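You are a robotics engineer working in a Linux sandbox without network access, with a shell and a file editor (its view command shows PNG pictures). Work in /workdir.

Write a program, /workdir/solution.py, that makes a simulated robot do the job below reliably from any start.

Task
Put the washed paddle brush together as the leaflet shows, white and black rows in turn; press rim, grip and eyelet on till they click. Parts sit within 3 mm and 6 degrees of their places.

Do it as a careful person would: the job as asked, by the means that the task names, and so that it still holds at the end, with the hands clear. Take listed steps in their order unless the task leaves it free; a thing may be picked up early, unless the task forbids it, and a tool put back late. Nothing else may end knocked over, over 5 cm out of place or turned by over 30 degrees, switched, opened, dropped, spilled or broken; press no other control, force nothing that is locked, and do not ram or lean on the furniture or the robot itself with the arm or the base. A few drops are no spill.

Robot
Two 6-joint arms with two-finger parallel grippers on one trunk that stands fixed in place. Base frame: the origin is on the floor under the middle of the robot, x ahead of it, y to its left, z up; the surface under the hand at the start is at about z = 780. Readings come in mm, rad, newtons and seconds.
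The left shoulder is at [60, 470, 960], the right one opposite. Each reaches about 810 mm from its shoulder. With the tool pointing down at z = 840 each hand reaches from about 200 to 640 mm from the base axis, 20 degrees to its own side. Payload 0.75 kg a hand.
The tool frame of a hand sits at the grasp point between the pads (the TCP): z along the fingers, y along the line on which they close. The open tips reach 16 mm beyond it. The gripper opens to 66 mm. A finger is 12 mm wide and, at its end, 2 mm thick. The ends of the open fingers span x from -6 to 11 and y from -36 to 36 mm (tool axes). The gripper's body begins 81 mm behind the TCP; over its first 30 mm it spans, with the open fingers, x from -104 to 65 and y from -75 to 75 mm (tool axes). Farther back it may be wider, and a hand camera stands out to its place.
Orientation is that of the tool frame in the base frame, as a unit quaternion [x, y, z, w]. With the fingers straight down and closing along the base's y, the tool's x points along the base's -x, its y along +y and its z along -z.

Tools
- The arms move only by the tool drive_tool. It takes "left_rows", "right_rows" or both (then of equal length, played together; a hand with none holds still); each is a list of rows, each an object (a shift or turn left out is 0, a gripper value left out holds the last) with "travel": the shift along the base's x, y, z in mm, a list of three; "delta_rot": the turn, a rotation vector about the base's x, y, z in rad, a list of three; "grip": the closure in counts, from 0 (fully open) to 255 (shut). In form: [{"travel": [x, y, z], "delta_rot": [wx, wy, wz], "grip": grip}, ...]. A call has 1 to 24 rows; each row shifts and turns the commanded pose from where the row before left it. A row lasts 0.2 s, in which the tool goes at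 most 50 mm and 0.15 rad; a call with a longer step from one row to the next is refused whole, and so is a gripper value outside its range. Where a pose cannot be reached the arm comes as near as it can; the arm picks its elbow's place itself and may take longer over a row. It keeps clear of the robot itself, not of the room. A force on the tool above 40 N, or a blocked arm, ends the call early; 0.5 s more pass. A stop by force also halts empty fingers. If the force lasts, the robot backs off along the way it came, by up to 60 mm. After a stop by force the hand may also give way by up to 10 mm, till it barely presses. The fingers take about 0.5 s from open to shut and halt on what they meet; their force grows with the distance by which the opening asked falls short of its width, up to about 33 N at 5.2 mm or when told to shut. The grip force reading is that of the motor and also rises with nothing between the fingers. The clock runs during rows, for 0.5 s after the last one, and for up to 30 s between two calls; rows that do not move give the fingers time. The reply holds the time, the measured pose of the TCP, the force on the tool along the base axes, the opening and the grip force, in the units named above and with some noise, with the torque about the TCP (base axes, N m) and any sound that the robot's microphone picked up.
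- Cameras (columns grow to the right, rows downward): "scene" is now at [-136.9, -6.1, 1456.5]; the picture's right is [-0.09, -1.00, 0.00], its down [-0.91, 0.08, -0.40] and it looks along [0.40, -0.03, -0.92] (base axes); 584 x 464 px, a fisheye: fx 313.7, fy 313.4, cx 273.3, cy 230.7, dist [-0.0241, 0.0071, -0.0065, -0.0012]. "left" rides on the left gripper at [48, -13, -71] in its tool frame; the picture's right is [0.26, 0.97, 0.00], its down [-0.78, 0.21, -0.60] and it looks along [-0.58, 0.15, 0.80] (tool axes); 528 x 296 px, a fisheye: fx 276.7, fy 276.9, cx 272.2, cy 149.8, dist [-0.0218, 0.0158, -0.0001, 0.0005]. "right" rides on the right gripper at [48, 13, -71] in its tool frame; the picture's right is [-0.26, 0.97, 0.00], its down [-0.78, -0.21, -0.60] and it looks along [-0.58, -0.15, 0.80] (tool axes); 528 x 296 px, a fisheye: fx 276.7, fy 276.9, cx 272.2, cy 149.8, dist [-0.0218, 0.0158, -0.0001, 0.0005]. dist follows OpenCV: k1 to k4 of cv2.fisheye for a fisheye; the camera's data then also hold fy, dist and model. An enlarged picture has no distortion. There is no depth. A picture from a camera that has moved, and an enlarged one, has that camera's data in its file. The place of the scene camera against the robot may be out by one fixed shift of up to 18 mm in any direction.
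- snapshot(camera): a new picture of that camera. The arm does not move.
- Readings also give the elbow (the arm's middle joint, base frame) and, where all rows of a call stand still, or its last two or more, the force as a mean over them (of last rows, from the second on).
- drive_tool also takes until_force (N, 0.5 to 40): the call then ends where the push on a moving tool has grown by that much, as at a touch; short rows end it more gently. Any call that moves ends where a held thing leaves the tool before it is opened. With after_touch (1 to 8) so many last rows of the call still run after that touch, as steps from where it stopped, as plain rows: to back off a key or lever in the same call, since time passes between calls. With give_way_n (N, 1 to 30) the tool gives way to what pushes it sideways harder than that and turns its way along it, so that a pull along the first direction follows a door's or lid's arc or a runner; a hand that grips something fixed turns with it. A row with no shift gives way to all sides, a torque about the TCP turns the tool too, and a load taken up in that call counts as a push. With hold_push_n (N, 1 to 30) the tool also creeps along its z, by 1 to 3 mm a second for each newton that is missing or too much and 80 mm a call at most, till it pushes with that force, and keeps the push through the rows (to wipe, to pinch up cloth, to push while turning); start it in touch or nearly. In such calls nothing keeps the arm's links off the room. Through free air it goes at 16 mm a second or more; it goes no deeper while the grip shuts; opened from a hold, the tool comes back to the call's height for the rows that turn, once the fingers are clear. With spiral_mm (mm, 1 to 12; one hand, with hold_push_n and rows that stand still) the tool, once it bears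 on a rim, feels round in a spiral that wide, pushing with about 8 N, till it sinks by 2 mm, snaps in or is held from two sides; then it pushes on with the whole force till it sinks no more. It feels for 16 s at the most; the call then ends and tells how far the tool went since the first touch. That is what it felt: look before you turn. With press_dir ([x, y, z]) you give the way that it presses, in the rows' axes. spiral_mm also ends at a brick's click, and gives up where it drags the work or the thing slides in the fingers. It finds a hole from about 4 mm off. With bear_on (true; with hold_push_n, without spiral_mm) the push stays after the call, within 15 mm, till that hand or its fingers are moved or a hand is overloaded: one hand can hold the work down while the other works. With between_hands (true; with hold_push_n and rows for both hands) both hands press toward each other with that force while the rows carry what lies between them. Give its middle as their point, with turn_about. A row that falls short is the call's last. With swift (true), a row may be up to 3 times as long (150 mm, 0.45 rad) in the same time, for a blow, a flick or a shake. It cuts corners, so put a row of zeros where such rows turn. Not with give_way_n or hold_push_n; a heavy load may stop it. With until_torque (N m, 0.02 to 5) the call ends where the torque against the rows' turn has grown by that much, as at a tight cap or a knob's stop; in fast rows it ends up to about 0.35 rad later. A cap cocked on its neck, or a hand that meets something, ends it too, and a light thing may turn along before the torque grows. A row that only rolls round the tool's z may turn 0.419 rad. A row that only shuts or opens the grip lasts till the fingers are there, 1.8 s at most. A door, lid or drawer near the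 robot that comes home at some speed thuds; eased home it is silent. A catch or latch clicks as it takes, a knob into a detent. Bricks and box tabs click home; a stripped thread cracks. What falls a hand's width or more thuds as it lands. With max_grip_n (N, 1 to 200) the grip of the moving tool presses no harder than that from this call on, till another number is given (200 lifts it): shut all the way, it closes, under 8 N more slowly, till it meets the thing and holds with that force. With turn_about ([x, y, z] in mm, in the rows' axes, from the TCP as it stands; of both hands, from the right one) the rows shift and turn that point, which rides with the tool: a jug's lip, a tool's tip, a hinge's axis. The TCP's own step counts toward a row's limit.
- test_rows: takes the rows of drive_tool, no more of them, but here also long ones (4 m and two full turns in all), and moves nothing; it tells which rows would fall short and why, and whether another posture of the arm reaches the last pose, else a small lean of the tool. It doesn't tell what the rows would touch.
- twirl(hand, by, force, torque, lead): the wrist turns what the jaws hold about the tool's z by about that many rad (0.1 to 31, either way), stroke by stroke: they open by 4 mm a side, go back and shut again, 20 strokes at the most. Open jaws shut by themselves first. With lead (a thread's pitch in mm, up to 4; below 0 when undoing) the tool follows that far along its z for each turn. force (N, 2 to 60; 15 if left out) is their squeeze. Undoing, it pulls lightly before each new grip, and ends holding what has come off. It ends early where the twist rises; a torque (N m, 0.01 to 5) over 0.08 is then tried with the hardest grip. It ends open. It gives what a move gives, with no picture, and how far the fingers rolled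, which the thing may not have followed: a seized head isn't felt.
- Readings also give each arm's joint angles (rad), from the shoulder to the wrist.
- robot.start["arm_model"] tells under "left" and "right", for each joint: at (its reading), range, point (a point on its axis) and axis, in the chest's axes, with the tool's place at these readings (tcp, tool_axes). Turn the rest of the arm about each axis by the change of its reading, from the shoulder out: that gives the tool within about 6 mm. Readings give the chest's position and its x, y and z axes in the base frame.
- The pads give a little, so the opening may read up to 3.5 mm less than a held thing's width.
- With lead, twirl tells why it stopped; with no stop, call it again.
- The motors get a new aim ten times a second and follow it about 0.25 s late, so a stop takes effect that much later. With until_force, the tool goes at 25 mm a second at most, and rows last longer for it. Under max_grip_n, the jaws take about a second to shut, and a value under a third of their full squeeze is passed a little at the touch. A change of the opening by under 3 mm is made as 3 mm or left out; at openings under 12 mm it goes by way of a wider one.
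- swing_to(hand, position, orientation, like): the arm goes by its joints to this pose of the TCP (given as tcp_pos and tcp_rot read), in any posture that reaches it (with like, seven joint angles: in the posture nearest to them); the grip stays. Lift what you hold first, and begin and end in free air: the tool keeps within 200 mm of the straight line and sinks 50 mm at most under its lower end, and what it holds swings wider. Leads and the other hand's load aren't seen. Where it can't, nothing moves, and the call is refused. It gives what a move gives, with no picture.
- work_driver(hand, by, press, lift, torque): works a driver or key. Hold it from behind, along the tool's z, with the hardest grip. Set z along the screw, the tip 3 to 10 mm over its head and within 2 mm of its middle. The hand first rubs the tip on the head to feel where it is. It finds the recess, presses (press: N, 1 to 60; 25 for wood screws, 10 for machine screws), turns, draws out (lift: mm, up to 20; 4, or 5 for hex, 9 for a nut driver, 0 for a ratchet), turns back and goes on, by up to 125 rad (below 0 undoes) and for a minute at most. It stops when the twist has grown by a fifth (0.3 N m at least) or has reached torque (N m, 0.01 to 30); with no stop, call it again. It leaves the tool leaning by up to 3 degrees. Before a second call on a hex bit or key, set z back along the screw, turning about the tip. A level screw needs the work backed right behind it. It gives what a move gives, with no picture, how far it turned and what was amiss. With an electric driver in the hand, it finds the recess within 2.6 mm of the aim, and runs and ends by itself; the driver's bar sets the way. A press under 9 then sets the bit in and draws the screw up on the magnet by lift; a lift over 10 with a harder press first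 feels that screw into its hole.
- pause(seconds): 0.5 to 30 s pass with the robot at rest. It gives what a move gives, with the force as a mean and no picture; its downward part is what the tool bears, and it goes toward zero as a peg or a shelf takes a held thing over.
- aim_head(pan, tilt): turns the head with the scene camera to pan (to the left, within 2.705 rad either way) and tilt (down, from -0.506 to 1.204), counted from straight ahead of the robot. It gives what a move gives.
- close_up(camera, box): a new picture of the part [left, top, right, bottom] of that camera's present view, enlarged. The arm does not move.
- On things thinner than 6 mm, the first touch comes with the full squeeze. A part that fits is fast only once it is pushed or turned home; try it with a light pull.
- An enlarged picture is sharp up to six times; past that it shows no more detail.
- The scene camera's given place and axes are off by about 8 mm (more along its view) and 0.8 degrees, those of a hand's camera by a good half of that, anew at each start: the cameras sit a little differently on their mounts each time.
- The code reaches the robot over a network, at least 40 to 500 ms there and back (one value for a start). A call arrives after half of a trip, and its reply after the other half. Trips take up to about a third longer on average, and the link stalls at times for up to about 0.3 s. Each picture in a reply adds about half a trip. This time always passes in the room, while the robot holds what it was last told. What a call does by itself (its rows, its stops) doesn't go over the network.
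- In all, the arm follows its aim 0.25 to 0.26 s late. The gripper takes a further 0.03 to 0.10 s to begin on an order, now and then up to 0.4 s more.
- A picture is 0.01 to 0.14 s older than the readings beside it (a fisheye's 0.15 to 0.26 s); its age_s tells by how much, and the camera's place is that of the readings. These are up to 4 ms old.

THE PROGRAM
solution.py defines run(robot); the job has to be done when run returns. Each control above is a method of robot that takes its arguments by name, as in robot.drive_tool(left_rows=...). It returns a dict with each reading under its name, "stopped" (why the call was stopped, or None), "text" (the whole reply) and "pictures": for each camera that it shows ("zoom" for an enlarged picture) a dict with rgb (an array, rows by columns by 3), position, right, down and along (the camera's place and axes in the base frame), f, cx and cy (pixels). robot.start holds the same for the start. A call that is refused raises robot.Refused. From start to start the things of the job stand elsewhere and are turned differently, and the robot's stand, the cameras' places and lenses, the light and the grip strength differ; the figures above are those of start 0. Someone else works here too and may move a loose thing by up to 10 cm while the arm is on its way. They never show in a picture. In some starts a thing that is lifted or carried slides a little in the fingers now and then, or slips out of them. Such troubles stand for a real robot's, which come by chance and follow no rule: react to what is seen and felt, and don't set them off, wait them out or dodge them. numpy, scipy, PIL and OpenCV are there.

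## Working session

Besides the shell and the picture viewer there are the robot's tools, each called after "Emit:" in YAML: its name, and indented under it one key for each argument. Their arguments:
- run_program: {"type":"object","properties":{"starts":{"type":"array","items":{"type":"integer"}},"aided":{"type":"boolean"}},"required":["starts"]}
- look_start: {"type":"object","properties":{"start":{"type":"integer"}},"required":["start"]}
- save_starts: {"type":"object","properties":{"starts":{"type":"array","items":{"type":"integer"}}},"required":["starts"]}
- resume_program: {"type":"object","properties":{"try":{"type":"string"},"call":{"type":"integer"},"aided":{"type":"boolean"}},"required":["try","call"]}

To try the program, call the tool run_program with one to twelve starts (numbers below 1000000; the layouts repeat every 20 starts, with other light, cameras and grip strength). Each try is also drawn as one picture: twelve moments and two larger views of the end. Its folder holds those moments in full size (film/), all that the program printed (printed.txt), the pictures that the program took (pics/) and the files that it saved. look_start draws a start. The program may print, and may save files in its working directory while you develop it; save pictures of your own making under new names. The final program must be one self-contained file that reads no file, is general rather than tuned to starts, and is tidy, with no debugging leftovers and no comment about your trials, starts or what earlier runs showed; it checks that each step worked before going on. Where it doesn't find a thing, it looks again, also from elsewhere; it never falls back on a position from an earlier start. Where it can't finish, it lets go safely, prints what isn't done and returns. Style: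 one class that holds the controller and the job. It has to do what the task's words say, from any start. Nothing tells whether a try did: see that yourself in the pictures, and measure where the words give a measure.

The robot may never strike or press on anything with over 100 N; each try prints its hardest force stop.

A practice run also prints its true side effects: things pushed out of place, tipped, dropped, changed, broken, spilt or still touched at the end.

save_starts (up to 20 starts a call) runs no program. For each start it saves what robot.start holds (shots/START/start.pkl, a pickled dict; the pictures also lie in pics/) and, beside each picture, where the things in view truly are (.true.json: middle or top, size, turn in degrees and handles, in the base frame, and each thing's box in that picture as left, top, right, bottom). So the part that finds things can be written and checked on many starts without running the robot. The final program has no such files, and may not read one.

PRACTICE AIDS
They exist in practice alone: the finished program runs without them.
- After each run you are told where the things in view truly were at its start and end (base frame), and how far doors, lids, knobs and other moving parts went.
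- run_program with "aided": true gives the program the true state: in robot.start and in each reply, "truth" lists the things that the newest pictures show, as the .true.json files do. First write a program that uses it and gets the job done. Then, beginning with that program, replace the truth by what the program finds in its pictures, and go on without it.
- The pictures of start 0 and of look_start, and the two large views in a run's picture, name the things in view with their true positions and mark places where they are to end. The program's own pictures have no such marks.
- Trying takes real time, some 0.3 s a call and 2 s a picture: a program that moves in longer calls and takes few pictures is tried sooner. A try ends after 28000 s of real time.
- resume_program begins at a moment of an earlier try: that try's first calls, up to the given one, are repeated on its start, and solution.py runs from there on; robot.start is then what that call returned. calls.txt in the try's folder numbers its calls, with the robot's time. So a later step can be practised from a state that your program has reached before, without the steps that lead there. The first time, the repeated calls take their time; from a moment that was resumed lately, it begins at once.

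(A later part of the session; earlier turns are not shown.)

```bash
cd /workdir; for s in 0 10 12 7 13; do echo == $s; grep -B7 -m1 "CHECK" runs/026_start$s/log.txt | sed 's/  */ /g' | cut -c1-100; done; grep -n "TROUBLE\|PICK\|INSERT\|PUT\|SPOT\|!" runs/026_start1/log.txt | cut -c1-120 | tail -32
```

```text
== 0
911 fit 204 stand row 1 0.79 0.61 1.0 [ 0.1 0.3 0. 0.1 -0.1 0. ] z788.6 T(335 20 799 y85)
911 fit 205 stand row 3 0.84 0.58 -0.6 [-0. 0.1 0. -0.1 0.1 -0.1] z788.6 T(333 7 798 y-95)
911 fit 206 stand row 5 0.83 0.58 -0.4 [-0. -0. 0. -0.4 -0.2 -0.4] z788.5 T(331 -19 798 y85)
911 fit 207 stand row 7 0.74 0.55 -0.1 [ 0.1 -0.2 0. 0.1 0.1 0.5] z788.5 T(329 -45 798 y-95)
911 fit 208 stand row 2 0.50 0.36 1.0 [ 0.1 -1.2 -0. 1.3 0.1 -0.1] z788.6 T(335 20 799 y85)
911 fit 209 stand row 4 0.67 0.48 1.0 [ 0.2 -0.2 0. 0.8 -0.1 -0.3] z788.6 T(332 -6 799 y85)
911 fit 210 stand row 6 0.75 0.49 0.8 [-0.1 0.1 0. -1. 0.4 -0.5] z788.5 T(330 -32 799 y-95)
911 CHECK ['row 3', 'row 2', 'rim', 'grip', 'eyelet']
== 10
1005 fit 289 stand row 1 0.86 0.54 0.0 [0.2 0. 0. 0.5 0. 0.1] z786.9 T(400 72 799 y-151)
1005 fit 290 stand row 3 0.73 0.48 0.5 [ 0. 0.5 0. -0.8 0.1 -0.7] z786.8 T(378 60 799 y29)
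1005 fit 291 stand row 5 0.83 0.57 -0.7 [-0.1 -0. 0.1 -0. 0.2 0. ] z786.8 T(355 47 799 y-151)
1005 fit 292 stand row 7 0.81 0.44 -0.5 [ 0.1 0.2 0. -0.2 0.3 -0. ] z786.8 T(333 34 799 y29)
1005 fit 293 stand row 2 0.75 0.36 0.9 [ 0.2 -1.7 0. 1.5 -0.1 -0.2] z786.9 T(389 66 798 y-151)
1005 fit 294 stand row 4 0.71 0.36 0.3 [ 0.4 1.2 -0. -0.5 0.1 1.1] z786.8 T(367 53 798 y-151)
1005 fit 295 stand row 6 0.86 0.42 1.0 [ 0.1 0.5 0. -1. -0.5 0.2] z786.8 T(344 41 798 y-151)
1005 CHECK ['row 5', 'rim', 'grip', 'eyelet']
== 12
943 fit 204 stand row 1 0.84 0.42 -0.1 [ 0.4 0.7 -0. 0.6 0.5 -0.2] z788.0 T(494 452 799 y-135)
943 fit 205 stand row 3 0.88 0.43 0.1 [ 0.5 0.7 0. 1.4 0.6 -0.2] z788.0 T(512 471 799 y-134)
943 fit 206 stand row 5 0.86 0.43 0.7 [ 0.5 0.6 -0. 1.4 0.5 -0.2] z788.0 T(530 489 799 y-134)
943 fit 207 stand row 7 0.82 0.37 0.7 [-0.3 -0.4 -0.1 0.7 -0.3 0.3] z787.9 T(548 508 799 y46)
943 fit 208 stand row 2 0.88 0.52 0.0 [ 0.7 -0.1 0.1 1.7 0.6 -0. ] z788.1 T(503 461 798 y-134)
943 fit 209 stand row 4 0.81 0.41 -0.7 [ 0.5 -0.1 0. 0.1 0.3 -0.2] z788.1 T(521 480 798 y-134)
943 fit 210 stand row 6 0.73 0.34 0.2 [-0.6 0.3 0.1 -0. -0.2 -0.3] z788.1 T(539 499 798 y46)
943 CHECK ['row 4', 'rim', 'grip', 'eyelet']
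== 7
964 fit 208 stand row 1 0.94 0.52 0.5 [ 0.4 -0.7 0.2 0.9 0.2 -0.2] z788.1 T(409 -8 799 y-88)
964 fit 209 stand row 3 0.91 0.39 0.6 [ 0.5 -0.6 0.2 0.7 0.4 0. ] z788.1 T(409 5 798 y-88)
964 fit 210 stand row 5 0.89 0.44 1.0 [ 0.1 -1. 0.4 1.2 0.2 0.2] z788.3 T(408 31 798 y92)
964 fit 211 stand row 7 0.90 0.44 0.0 [-0.4 0.5 0.2 -0.4 -0.5 -0. ] z788.1 T(407 57 798 y-88)
964 fit 212 stand row 2 0.85 0.34 -0.5 [ 0.1 -0.8 0.2 0.9 0.4 0.1] z788.1 T(409 -8 799 y-88)
964 fit 213 stand row 4 0.83 0.32 1.0 [-0.2 1.5 0.4 -1.6 -0.2 0.3] z788.3 T(408 17 799 y-88)
964 fit 214 stand row 6 0.74 0.27 1.0 [ 0.5 0.8 -0.3 -0.8 0.3 0. ] z787.6 T(408 44 799 y-88)
964 CHECK ['rim', 'grip', 'eyelet']
== 13
653 fit 170 stand row 1 0.76 0.48 -0.3 [ 0.5 0.9 0.2 -0.4 0.7 -0.1] z788.5 T(510 458 799 y-152)
653 fit 171 stand row 3 0.83 0.48 -0.4 [ 0.5 0.8 0.1 -0.5 0.6 -0.2] z788.5 T(521 464 798 y-152)
653 fit 172 stand row 5 0.72 0.47 0.0 [-0.5 -0.4 0.1 -0.1 -0.5 0.3] z788.5 T(544 477 798 y28)
653 fit 173 stand row 7 0.82 0.52 0.1 [-0.3 -0.2 0.1 -0. -0.4 -0.3] z788.6 T(568 489 798 y28)
653 fit 174 stand row 2 0.83 0.40 0.9 [ 0.8 1.1 0.2 -0.9 0.7 0.4] z788.5 T(510 458 799 y-152)
653 fit 175 stand row 4 0.57 0.40 0.1 [ 0.3 -1.1 0. 1.2 0.2 -0.4] z788.4 T(533 471 799 y-152)
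653 fit 176 stand row 6 0.74 0.40 1.0 [ 0.3 1.5 0. -1. 0.1 0.1] z788.5 T(556 483 799 y28)
653 CHECK ['rim', 'grip', 'eyelet']
45:184 PICK right cushion (452 -253 780 y0 t0) grasp 4 lean -5 stretch 424 call 84
52:212 INSERT cushion (561 -217 780 y-91 t0) stretch 550 call 106
68:272 SPOT (541 480 780 y75 t0) 12s
69:272 PICK right body (564 -218 780 y-89 t0) grasp 47 lean 25 stretch 521 call 160
76:307 PUT body (541 -48 780 y-90 t0)
87:337 PICK left body (521 -37 780 y-88 t0) grasp 17 lean 25 stretch 568 call 193
94:369 PUT body (541 480 780 y75 t0)
104:398 PICK left row 1 (435 166 791 y178 t0) grasp 15 lean 5 stretch 473 call 224
112:429 INSERT row 1 (539 478 781 y75 t0) stretch 480 call 246
128:460 PICK left row 3 (434 139 791 y179 t0) grasp 15 lean 5 stretch 489 call 273
136:476 INSERT row 3 (538 479 780 y75 t0) stretch 486 call 286
152:505 PICK left row 5 (433 112 791 y179 t0) grasp 15 lean 5 stretch 505 call 310
160:531 INSERT row 5 (538 479 780 y76 t0) stretch 492 call 332
176:557 PICK left row 7 (432 84 791 y179 t0) grasp 16 lean 15 stretch 499 call 353
184:576 INSERT row 7 (537 479 780 y76 t0) stretch 472 call 369
200:611 PICK left row 2 (432 58 791 y178 t0) grasp 15 lean 5 stretch 542 call 397
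208:638 INSERT row 2 (536 479 780 y76 t0) stretch 482 call 417
226:671 PICK left row 4 (430 31 791 y178 t0) grasp 15 lean 5 stretch 560 call 445
234:691 INSERT row 4 (535 479 780 y76 t0) stretch 469 call 461
250:732 PICK left row 6 (430 4 791 y179 t0) grasp 16 lean 15 stretch 552 call 495
258:758 INSERT row 6 (535 479 780 y77 t0) stretch 470 call 515
304:834 TROUBLE the row 5 was not found call 554
339:920 PICK left row 7 (543 517 789 y-13 t0) grasp 6 lean 15 stretch 510 call 581
346:956 PUT row 7 (445 512 780 y75 t0)
367:1003 TROUBLE the row 3 was not found call 624
379:1058 TROUBLE the row 3 was not found call 641
396:1133 TROUBLE the row 3 was not found call 662
425:1213 SPOT None 19s
426:1213 SPOT None 13s
427:1213 SPOT None 15s
428:1213 SPOT None 13s
429:1213 SPOT None 11s
```

```bash
cd /workdir; grep -B7 -m1 "CHECK" runs/026_start1/log.txt | sed 's/  */ /g' | cut -c1-80; n=$(grep -B5 -m1 "CHECK" runs/026_start1/log.txt | head -1 | awk '{print $3}'); python3 dev/show.py 3 1 26_0 205 26_10 291 26_12 209 26_7 212 26_13 175 26_1 $n
```

```text
797 fit 184 stand row 1 0.81 0.43 0.5 [ 0.6 0.3 0.1 -0.1 0.9 0.3] z788.0 T(531 4
797 fit 185 stand row 3 0.81 0.40 -0.6 [ 0.7 0.4 0.1 -0.1 0.9 -0.1] z788.0 T(538
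797 fit 186 stand row 5 0.79 0.56 -0.7 [ 0.1 0. 0. 0.3 -0.6 0. ] z787.9 T(544 49
797 fit 187 stand row 7 0.64 0.46 -0.8 [-0.5 0. 0.1 0.1 -0.5 0.2] z787.9 T(550 5
797 fit 188 stand row 2 0.76 0.32 1.0 [-0.2 -1.5 0. 1.1 0. -0. ] z787.9 T(535 45
797 fit 189 stand row 4 0.75 0.40 0.8 [-0.2 -0. 0. -0.8 0.2 -1.1] z787.9 T(541 4
797 fit 190 stand row 6 0.75 0.36 0.2 [-0.3 -0.2 0. -0.3 -0. -0.6] z787.9 T(547 
797 CHECK ['row 3', 'row 5', 'row 7', 'rim', 'grip', 'eyelet']
```

View /workdir/v/a.png

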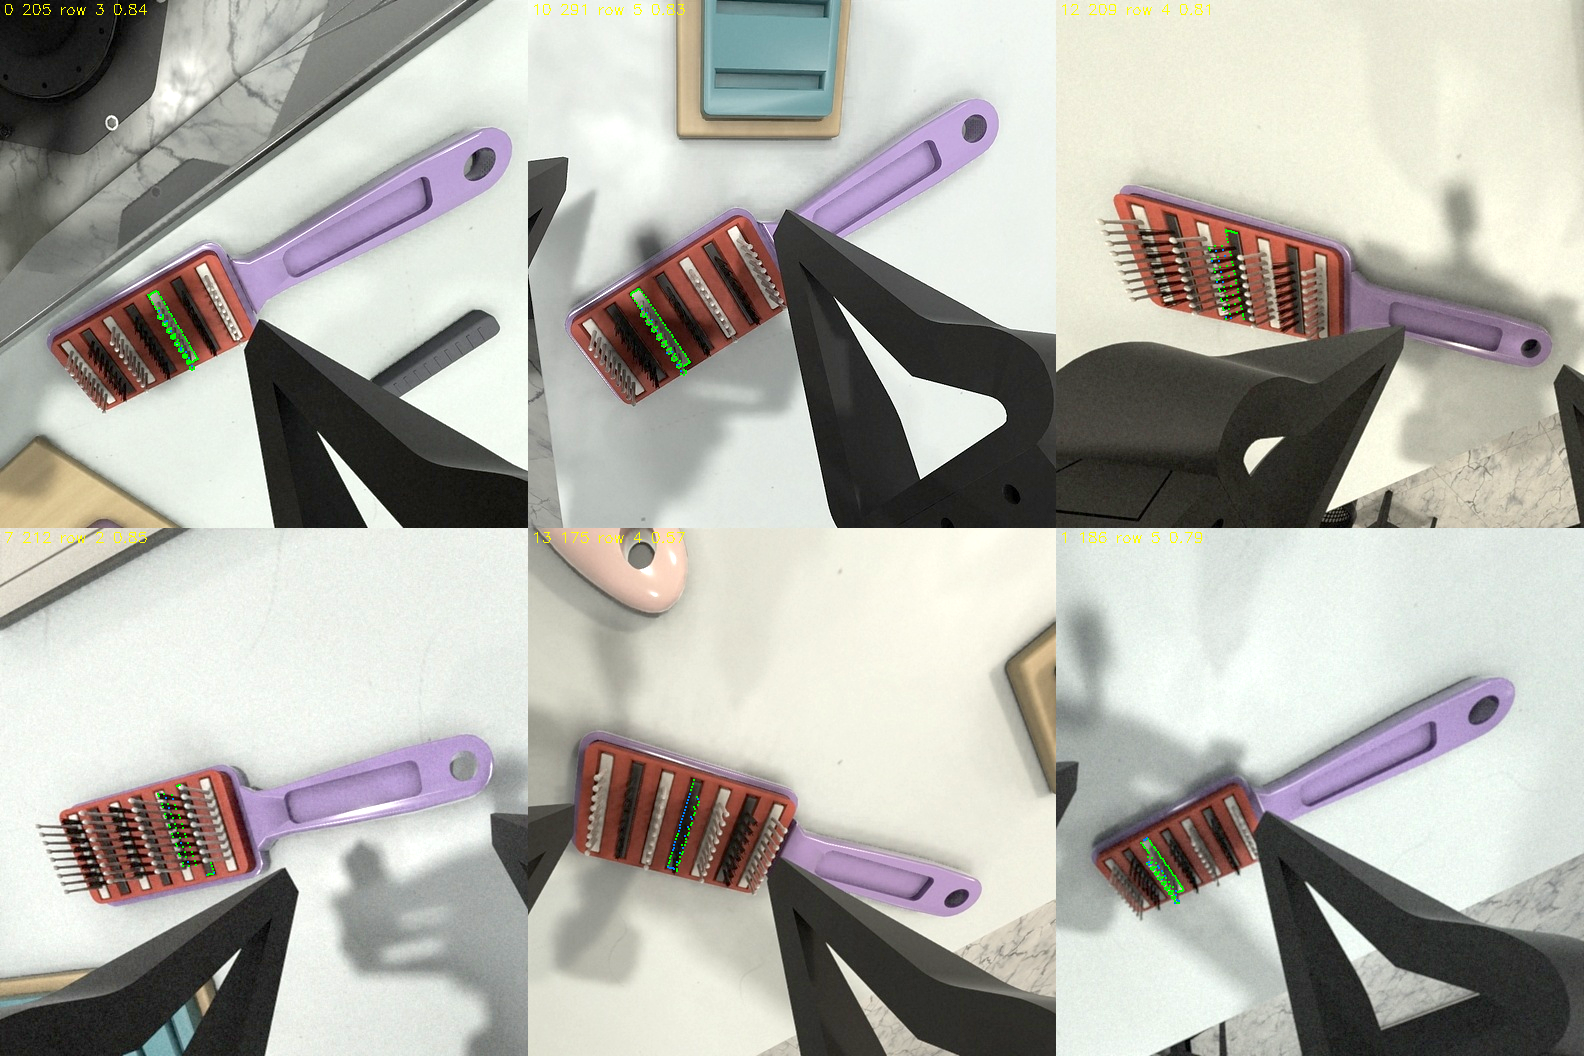

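```bash
cd /workdir; wc -l src/*.py dev/debug.py; cat src/g_job.py
```

```text
   146 src/a_geom.py
   167 src/b_shapes.py
   342 src/c_see.py
   173 src/d_arm.py
   159 src/e_parts.py
   495 src/f_ctl.py
   466 src/g_job.py
    81 dev/debug.py
  2029 total

    # ------------------------------------------------------------ the view from the head

    def overview(self):
        """The whole table as one sharp picture, seen straight down from the scene camera."""
        for arm in self.arms:
            self.park(arm)
        self.call("aim_head", pan=0.0, tilt=0.8)
        lens = self.call("snapshot", camera="scene")["pictures"]["scene"]
        into = inv(camera_pose(lens))
        return mosaic([self.close_up("scene", lens, apply(into, grid((x, x + 350), (y, y + 380), TABLE)))
                       for x in (AREA[0], AREA[0] + 350) for y in AREA[1] + np.array([0, 380, 760])])

    def survey(self, things):
        """Finds things in the view from the head, shunning the places where the hands have looked in vain."""
        view, first = self.overview(), self.bare is None
        if first:
            self.bare = bare_table(view)
            self.leaflet = leaflet_pose(self.bare)
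        view.pose, origin = frame(*self.scene_shift) @ view.pose, AREA + self.scene_shift[:2]
        top = cv2.convexHull(cv2.findNonZero(self.bare))
        leaflet = box(-4, 150, -LEAFLET_WIDTH / 2 - 15, LEAFLET_WIDTH / 2 + 15, 0, 265)
        leaflet[0, 2] = LEAFLET_SLOPE
        screens = [moved(frame(*self.scene_shift) @ self.leaflet, [leaflet]),
                   [box(0, origin[0] + top[..., 1].min() - 15, -1000, 1000, TABLE, TABLE + 10)]]
        for thing in things:
            rows = [moved(other.pose, other.shape.solids, 3) for other in self.things
                    if thing in self.rows and other is not thing and other in (self.body, *self.rows)]
            found = candidates(view, thing.shape, np.r_[origin + np.divide(AREA_SIZE, 2), TABLE], AREA_SIZE[1] / 2,
                               moved(inv(view.pose), np.vstack(screens + rows)), 25)
            thing.pose = max(found, key=lambda option: option[0] - sum(
                0.3 for place in thing.absent if norm(apply(option[1], thing.shape.corners.mean(0)) - place) < 45))[1]
            cell = (middle_of(thing)[:2] - origin)[::-1].tolist()
            if cv2.pointPolygonTest(top, cell, True) < -12:
                level = LEVELS[-1]
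            else:
                level = 8 * (thing in self.parts and cv2.pointPolygonTest(footprint(self.board, origin), cell, False) > 0)
            sight = view.pose[:3, 3] - middle_of(thing)
            self.move_thing(thing, frame(*sight * level / sight[2]) @ thing.pose)
            thing.seen_by, thing.surveyed = None, True
        if first:
            self.map_table(top, origin)

    def map_table(self, top, origin):
        """Counts the places of the things that will be taken away as bare table."""
        for thing in self.things:
            if thing not in (self.rack, self.board):
                cv2.fillConvexPoly(self.bare, footprint(thing, origin, 8), 1)
        self.bare &= cv2.fillConvexPoly(np.zeros_like(self.bare), top, 1)

    # ------------------------------------------------------------ planning

    def free_spots(self, thing, rest, count):
        """Up to so many poses on the bare table with room for a thing and for the fingers, and their costs."""
        yaws = range(0, thing.shape.period or 1 if rest[2, 2] > 0.9 else 360, 15)
        turned = np.array([frame(yaw=yaw) @ rest for yaw in yaws])
        room, origin = self.bare.copy(), AREA + self.scene_shift[:2]
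        for other in self.things:
            if other is not thing and not other.host:
                cv2.fillConvexPoly(room, footprint(other, origin), 0)
        room = cv2.distanceTransform(room, cv2.DIST_L2, 5)
        cells = 16 * np.argwhere(room[::16, ::16] > 25)
        places = np.c_[origin + cells, np.full(len(cells), TABLE)]
        spots = np.tile(turned, (len(places), 1, 1))
        spots[:, :3, 3] += np.repeat(places, len(turned), 0)
        rim = thing.shape.edges[:, :3][::len(thing.shape.edges) // 60]
        cells = rim @ spots[:, :2, :3].transpose(0, 2, 1) + spots[:, None, :2, 3] - origin
        clear = sample(room, cells[..., ::-1], cv2.BORDER_CONSTANT).min(1)
        keep = np.random.default_rng(0).permutation(np.flatnonzero(clear > 20))[:count]
        return spots[keep], 2 * np.exp(-(clear[keep] - 20) / 8)

    def reach_costs(self, poses):
        return np.array([self.reach_cost(arm, poses) for arm in self.arms])

    def table_costs(self, thing, count=2000):
        """Free spots, and the cost of holding a thing there by arm, spot and grasp."""
        grasps, all_spots, all_costs = thing.grasps, [], []
        for rest in thing.shape.rests[:2]:
            spots, tightness = self.free_spots(thing, rest, count)
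            holding = grasps.costs + crowding(rest @ grasps.poses, grasps.widths, [], 0) + (rest[2, 2] < 0.9)
            costs, usable = np.full((2, len(spots), len(holding)), np.inf), np.isfinite(holding)
            costs[..., usable] = (holding[usable] + tightness[:, None]
                                  + self.reach_costs(spots[:, None] @ grasps.poses[usable]))
            all_spots.append(spots)
            all_costs.append(costs)
        return np.concatenate(all_spots), np.concatenate(all_costs, 1)

    def seat_costs(self, part, body_poses):
        """The cost of setting a part in, by arm, pose of the body, seat and grasp."""
        brush = SimpleNamespace(shape=self.body.shape, pose=np.eye(4))
        costs = np.full((2, len(body_poses), len(part.seats), len(part.grasps.costs)), np.inf)
        for index, seat in enumerate(part.seats):
            poses = seat @ part.grasps.poses
            holding = part.grasps.costs + crowding(raised(poses, 0.3 * part.depth), part.grasps.widths, [brush], 0)
            if part.name in ("cushion", "grip"):
                holding = holding + (poses[:, 0, 0] < 0)
            usable = np.isfinite(holding)
            costs[:, :, index, usable] = holding[usable] + self.reach_costs(body_poses[:, None] @ poses[usable])
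        return costs

    def grasp_options(self, thing):
        """The tool's poses in a thing's frame by cant and grasp, and by arm the cost of taking it so from where it is."""
        (options, costs), floor = canted(thing.grasps), min(TABLE, corners_of(thing)[:, 2].min())
        poses, obstacles = thing.pose @ options[:1 if thing.host else None], self.neighbours(thing, 120)
        leans = np.degrees(np.arccos(-poses[..., 2, 2].clip(-1, 1)))
        costs = (costs[:len(poses)] + [crowding(row, thing.grasps.widths, obstacles, floor) for row in poses]
                 + (leans / 40) ** 2 + np.where(leans < 55, thing.shunned, np.inf))
        return options, costs + self.reach_costs(poses)

    def grasp_costs(self, thing):
        return self.grasp_options(thing)[1].min(1)

    def supply(self, thing):
        """By arm and grasp, the least cost of getting a thing into the hand."""
        costs = self.grasp_costs(thing)
        if thing.host:
            return costs
        there = self.table_costs(thing)[1]
        return ferried(ferried(costs, there)[0], there)[0]

    def plan(self, thing, goal_costs):
        """The cost of getting a thing to a goal that costs so much by arm and grasp, and the first move.

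        A move is an arm, a grasp, and the spot where the thing is set down to be taken anew, if any.
        """
        taking, onward = self.grasp_costs(thing), goal_costs
        if (taking + goal_costs).min() > MOVE_COST + 2:
            spots, there = self.table_costs(thing)
            onward, by_spot = ferried(ferried(goal_costs, there)[0], there)
        side, index = np.unravel_index((taking + onward).argmin(), taking.shape)
        direct = goal_costs[side, index] <= onward[side, index]
        spot = None if direct else spots[(by_spot + there[side, :, index]).argmin()]
        return (taking + onward).min(), (self.arms[side], index, spot)

    def work_spot(self, parts):
        """Where the body lies best for these parts, the first of which can't wait. None if it may stay."""
        spots, there = self.table_costs(self.body, 12000)
        moving = MOVE_COST * (1 + 2 * len(self.fitted)) + (self.supply(self.body)[:, None] + there).min((0, 2))
        keep = np.argsort(moving)[:min(np.isfinite(moving).sum(), 4000)]
        spots, total = np.concatenate([[self.body.pose], spots[keep]]), np.r_[0, moving[keep]]
        for part in parts:
            costs = (self.supply(part)[:, None, None] + self.seat_costs(part, spots)).min((0, 2, 3))
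            total += np.minimum(costs, 1000 if part is parts[0] else 25)
            keep = np.argsort(total)[:1500 if len(part.seats) < 4 else 1]
            spots, total = spots[keep], total[keep]
        return None if np.allclose(spots[0], self.body.pose) else spots[0]

    # ------------------------------------------------------------ picking up and setting down

    def take(self, thing, goal_costs, target=None):
        """Picks a thing up for a goal, ferrying it first if need be. Gives the arm, or None if there is no way.

        The target is looked at beforehand, while the hand is empty.
        """
        guide = thing.host or thing
        for _ in range(12):
            cost, (arm, index, spot) = self.plan(thing, goal_costs())
            if cost > 40:
                if thing.host or thing.seen_by:
                    return None
                self.sight(self.nearest_arm(thing), guide, levelled(thing.pose) @ tool_pose(0, 0, 0, 10))
            elif target and spot is None and target.seen_by is not arm:
                self.sight(arm, target, target.pose @ tool_pose(0, 0, 0, 10))
            elif guide.seen_by is not arm:
                self.sight(arm, guide, thing.pose @ thing.grasps.poses[index])
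            else:
                self.pick(arm, thing, index)
                if spot is None:
                    arm.index = index
                    return arm
                self.put(arm, spot)
        raise Trouble(f"no grasp for the {thing.name} was found")

    def pick(self, arm, thing, index):
        guide, width, (options, costs) = thing.host or thing, thing.grasps.widths[index], self.grasp_options(thing)
        grasp = options[costs[self.arms.index(arm), :, index].argmin(), index]
        above = max(corners_of(thing)[:, 2].max() - apply(thing.pose @ grasp, TIP)[2], 0) + 7
        view = self.approach(arm, guide, inv(guide.pose) @ thing.pose @ grasp, above + 22, opening_for(width))
        if thing.host and not self.stands(arm, view, thing):
            thing.host = thing.seen_by = None
            raise Trouble(f"{thing.name} is not in the rack")
        similar = norm(thing.grasps.poses[:, :3, 1] - grasp[:3, 1], axis=1) < 0.3
        thing.shunned = thing.shunned + similar * 0.5 + (np.arange(len(similar)) == index)
        self.travel(arm, raised(thing.pose @ grasp, above), stride=15)
        self.arrive(arm, raised(thing.pose @ grasp, 0.5))
        for _ in range(3):
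            self.settle(arm, thing.pose @ grasp, TIP, MEDIUM, tries=5)
            self.look(arm, guide, NEAR)
            miss = offset(thing.pose @ grasp @ frame(*TIP), self.pose(arm) @ frame(*TIP))[:3]
            if norm(miss) < 1.6:
                break
        if norm(miss) > 3:
            guide.seen_by = None
            raise Trouble(f"the fingers do not get down to the {thing.name}")

        if apply(self.pose(arm), TIP + grid((-5, 5), (0,), 0))[:, 2].min() < corners_of(thing)[:, 2].min() + 2 and (
                thing.pose[2, 2] < 0.5):
            self.sink(arm, apply(self.pose(arm), TIP)[2] - 4, TIP)
        tips = thing.grasps.poses[index] @ frame(*TIP)
        miss = offset(thing.pose @ tips, self.pose(arm) @ frame(*TIP))
        self.set_gap(arm, 0)
        if not width - 5 < self.gap(arm) < width + 2:
            self.set_gap(arm, opening_for(width))
            guide.seen_by = None
            raise Trouble(f"the fingers did not close on the {thing.name}")
        arm.in_hand = arm.anchor = frame(*TIP) @ inv(nudge(tips, miss * [1, 0, 1, 0, 1, 0]))
        arm.held, arm.held_match, arm.width, arm.origin = thing, None, width, (thing.host, thing.seat, thing.pose)
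        thing.host, thing.shunned = None, thing.shunned * 0.5
        self.rise(arm, 42)
        self.check_held(arm)

    def let_go(self, arm):
        thing = arm.held
        thing.pose, thing.level, arm.held = self.pose(arm) @ arm.in_hand, None, None
        self.set_gap(arm, opening_for(arm.width))
        self.rise(arm, 30)

    def put(self, arm, spot):
        """Sets what the hand holds down on the table."""
        self.go_to(arm, self.within_reach(arm, spot @ inv(arm.in_hand), (spot @ inv(arm.in_hand))[2, 3] + 30))
        self.check_held(arm)
        goal = spot @ inv(arm.in_hand)
        self.arrive(arm, raised(goal, 7))
        height = apply(goal, TIP)[2]
        for depth in (2, 6, 10):
            self.sink(arm, height - depth, TIP)
            if apply(self.pose(arm), TIP)[2] > height - depth + 2:
                break
        arm.held.seen_by = None
        self.let_go(arm)

    def insert(self, arm, host, seat):
        """Sets what the hand holds into a seat of the body or the rack, and lets go of it there."""
        part = arm.held

        def goal(height):
            return raised(host.pose @ seat, height) @ inv(arm.in_hand)

        if host.seen_by is not arm:
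            self.sight(arm, host, goal(0))
        self.approach(arm, host, seat @ inv(arm.in_hand), 30)
        self.travel(arm, goal(part.depth + 12), stride=8)
        rest, shift = CLICK_TRAVEL if part.presses else 0, np.zeros(2)
        for attempt in range(10):
            dither = RANDOM.normal(0, 0.12 * min(attempt, 5), 2)
            self.look(arm, host, LOOSE if attempt else NEAR)
            self.arrive(arm, goal(part.depth + 6.5))
            for slack in (3, part.slack):
                self.settle(arm, frame(*shift + dither) @ goal(part.depth - 0.5), arm.in_hand[:3, 3],
                            FINE * [slack, slack, 1, 1, 1, slack], 5.5)
                if slack > part.slack:
                    self.look(arm, host, TIGHT)
            self.sink(arm, (host.pose @ seat)[2, 3] + rest - 2, arm.in_hand[:3, 3])
            self.look(arm, host, LOOSE)
            if standing_out(part, host.pose @ seat) < rest + (0.55 + 0.03 * attempt) * (part.depth - rest):
                part.seen_by = arm
                return self.let_go(arm)
            shift = np.clip(shift - 0.3 * ((part.pose - host.pose @ seat)[:2, 3] - dither), -1, 1)
            self.rise(arm, part.depth + 12 - offset(host.pose @ seat, part.pose)[2])
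        raise Trouble(f"the {part.name} does not go in")

    # ------------------------------------------------------------ the job

    def nearest_arm(self, thing):
        return min(self.arms, key=lambda arm: norm(middle_of(thing) - arm.shoulder))

    def look_over(self, thing, height):
        """A picture of all of a thing from the nearer hand, and that arm."""
        arm, tool = self.nearest_arm(thing), levelled(thing.pose) @ tool_pose(90, 0, 0, 25)
        if thing.seen_by is not arm:
            self.sight(arm, thing, tool)
        self.go_to(arm, self.vantage(arm, thing, tool, height, 10), 66)
        return arm, self.look(arm, thing, LOOSE)

    def stands(self, arm, view, row):
        """Whether a row of the right colour is where it is thought to be, as far as a picture shows the place."""
        fit = self.fit(arm, view, row, np.array([1.0, 1.0, 0.5, 0.03, 0.03, 0.03]))
        return fit.share < 0.2 or fit.match > 0.52 and fit.tint > -0.6

    def sort_rows(self):
        """Tells the white rows in the rack from the black ones, and deals them out from its ends inwards."""
        arm, view = self.look_over(self.rack, 105)
        screens = self.screens(arm, view, self.rack)

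        def lightness(x):
            pose = inv(view.pose) @ self.rack.pose @ frame(x, 0, 11, 90)
            return np.subtract(*(tint(view, self.rows[0].shape, pose, screens, one) for one in ("light", "dark")))

        slots = sorted(RACK_SLOTS, key=lightness, reverse=True)
        whites = sum(row.shape.colour == "light" for row in self.rows)
        for row, x in zip(self.rows, sorted(slots[:whites], key=abs)[::-1] + sorted(slots[whites:], key=abs)):
            row.host, row.seat = self.rack, frame(x, 0, 11, 90)
        self.move_thing(self.rack, self.rack.pose)
        return lightness(slots[whites - 1]) > lightness(slots[whites]) + 0.4

    def count_as_fitted(self, parts):
        self.fitted, self.body.shape = parts, body_shape()
        for part in parts:
            self.body.shape = joined(self.body.shape, part.shape, part.seat, part not in self.rows)

    def check_rows(self):
        """Makes sure that the rows still stand in their slots; those that don't are to be fitted again."""
        (arm, view), fitted, lost = self.look_over(self.body, 62), self.fitted, []
        for row in self.rows:
            self.count_as_fitted([part for part in fitted if part is not row])
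            row.pose, row.seen_by = self.body.pose @ row.seat, None
            if not self.stands(arm, view, row):
                lost.append(row)
        self.count_as_fitted([part for part in fitted if part not in lost])
        self.parts[:0] = lost
        return True

    def inspect(self, arm, part):
        """Looks at a part that has been let go. Gives its seat if it is in there, or ready to be pressed home."""
        view = self.look(arm, self.body, LOOSE)
        seat = min(part.seats, key=lambda seat: norm(offset(self.body.pose @ seat, part.pose)[3:]))
        rest = CLICK_TRAVEL if part.presses else 0
        prior = raised(self.body.pose @ seat, rest)
        fit = self.fit(arm, view, part, np.array([1.2, 1.2, 1.0, 0.03, 0.03, 0.02]), prior)
        if fit.match > 0.45 and norm(offset(prior, fit.pose)[:2]) < 2.2:
            part.pose = fit.pose
            if standing_out(part, prior) < 0.6 * part.depth:
                return seat
        part.seen_by = None
        raise Trouble(f"the {part.name} is not in its place")

    def press_home(self, arm, part, seat):
        """Presses on a part with the fingertips, harder each time, till it clicks."""
        poses = self.body.pose @ seat @ part.presses.poses
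        turned = norm(poses[:, :3, 0] - self.pose(arm)[:3, 0], axis=1)
        brush = SimpleNamespace(shape=self.body.shape, pose=self.body.pose)
        index = np.argmin(part.presses.costs + self.reach_cost(arm, poses) + turned
                          + crowding(poses, part.presses.widths, [brush], TABLE))

        def goal(height):
            return raised(self.body.pose @ seat @ part.presses.poses[index], CLICK_TRAVEL + height)

        clicks = self.clicks
        self.travel(arm, goal(28), stride=20, gap=part.presses.widths[index])
        self.look(arm, self.body, NEAR)
        self.arrive(arm, goal(6))
        self.settle(arm, goal(0), TIP, MEDIUM * [0.8, 0.8, 2.5, 1, 1, 2], 5)
        self.sink(arm, apply(goal(-3), TIP)[2], TIP)
        for force in (14, 20, 26, 31):
            if self.clicks > clicks:
                break
            self.press(arm, force, TIP)
        self.relax(arm)
        self.rise(arm, 30)

    def clear_body(self, spared=None):
        """Takes away one part that lies on the body or against it. False if there is none."""
        if self.body.seen_by is None:
            self.sight(self.nearest_arm(self.body), self.body, self.body.pose @ tool_pose(90, 0, 0, 10))
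        for part in self.parts:
            if part is not spared and not part.host and overlaps(part, self.body):
                spots, costs = self.table_costs(part)
                arm = self.take(part, lambda: costs.min(1, initial=np.inf))
                if arm:
                    costs = costs[self.arms.index(arm), :, arm.index] + 0.3 * self.reach_costs(
                        frame(z=10) @ spots @ DOWN).min(0).clip(max=10) + norm(spots[:, :3, 3] - part.pose[:3, 3], axis=1) / 200
                    self.put(arm, spots[costs.argmin()])
                    return True
        return False

    def arrange(self):
        """One try at getting the body to where the arms can best work on it. True once it lies there."""
        spot, grasps = self.work_spot(self.parts), self.body.grasps
        if spot is None:
            return True
        if self.clear_body():
            return False
        arm = self.take(self.body, lambda: grasps.costs + crowding(grasps.poses, grasps.widths, [], 0)
                        + self.reach_costs(spot @ grasps.poses))
        if arm is None:
            raise Trouble("the body cannot be moved")
        self.put(arm, spot)
        return True

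    def fit_part(self, part):
        """One try at putting a part into the brush. True once it is in."""
        def goal_costs():
            return self.seat_costs(part, self.body.pose[None])[:, 0]

        arm = next((arm for arm in self.arms if arm.held is part), None)
        if arm is None and self.clear_body(part):
            return False
        arm = arm or self.take(part, lambda: goal_costs().min(1), self.body)
        if arm is None:
            self.arrange()
            return False
        clicks = self.clicks
        self.insert(arm, self.body, part.seats[goal_costs()[self.arms.index(arm), :, arm.index].argmin()])
        for _ in range(4):
            seat = self.inspect(arm, part)
            if not part.presses or self.clicks > clicks:
                part.seat = seat
                self.count_as_fitted([*self.fitted, self.parts.pop(0)])
                return True
            self.press_home(arm, part, seat)
        raise Trouble(f"the {part.name} does not click home")

    def recover(self, trouble):
        """Gets the hands clear after a trouble, and looks for what is missing."""
        for arm in self.arms:
            arm.lead[:] = 0
            if arm.parked:
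                continue
            if arm.held and not self.holding(arm):
                arm.held.pose = levelled(self.pose(arm) @ arm.in_hand)
                arm.held.seen_by, arm.held = None, None
            self.relax(arm)
            if self.pose(arm)[2, 3] < TABLE + CRUISE - 20:
                self.rise(arm, 25)
            if arm.held and (trouble.missing or arm.held is self.body):
                self.put_back(arm)
        if trouble.missing:
            trouble.missing.absent.append(middle_of(trouble.missing))
            self.survey([trouble.missing])

    def put_back(self, arm):
        part, (host, seat, pose) = arm.held, arm.origin
        if host:
            self.insert(arm, host, seat)
            part.host, part.pose = host, host.pose @ seat
        else:
            self.put(arm, pose)

    def persist(self, step, tries):
        """Repeats a step till it says that it is done, recovering from what goes wrong."""
        trouble = None
        for _ in range(tries):
            try:
                if trouble:
                    self.recover(trouble)
                trouble = None
                if step():
                    return
            except Trouble as new:
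                trouble = new
                self.note(new)
        raise trouble or Trouble("it cannot be reached")

    def note(self, trouble):
        print(f"{self.reply['time_s']:.0f} s: {trouble}")

    def assemble(self):
        for arm in self.arms:
            self.park(arm)
        for arm in self.arms:
            self.persist(lambda: self.find_fingers(arm), 3)
        self.survey([self.board, self.rack, self.body, *(part for part in self.parts if part not in self.rows)])
        for arm in self.arms:
            self.persist(lambda: self.calibrate(arm), 4)
        self.persist(self.sort_rows, 4)
        self.persist(self.arrange, 8)
        checks = 3
        while self.parts:
            self.persist(lambda: self.fit_part(self.parts[0]), 10)
            if len(self.fitted) == 1:
                self.persist(self.arrange, 8)
            if checks and self.parts and self.parts[0].name == "rim":
                checks -= 1
                self.persist(self.check_rows, 4)
        for arm in self.arms:
            self.park(arm)
```

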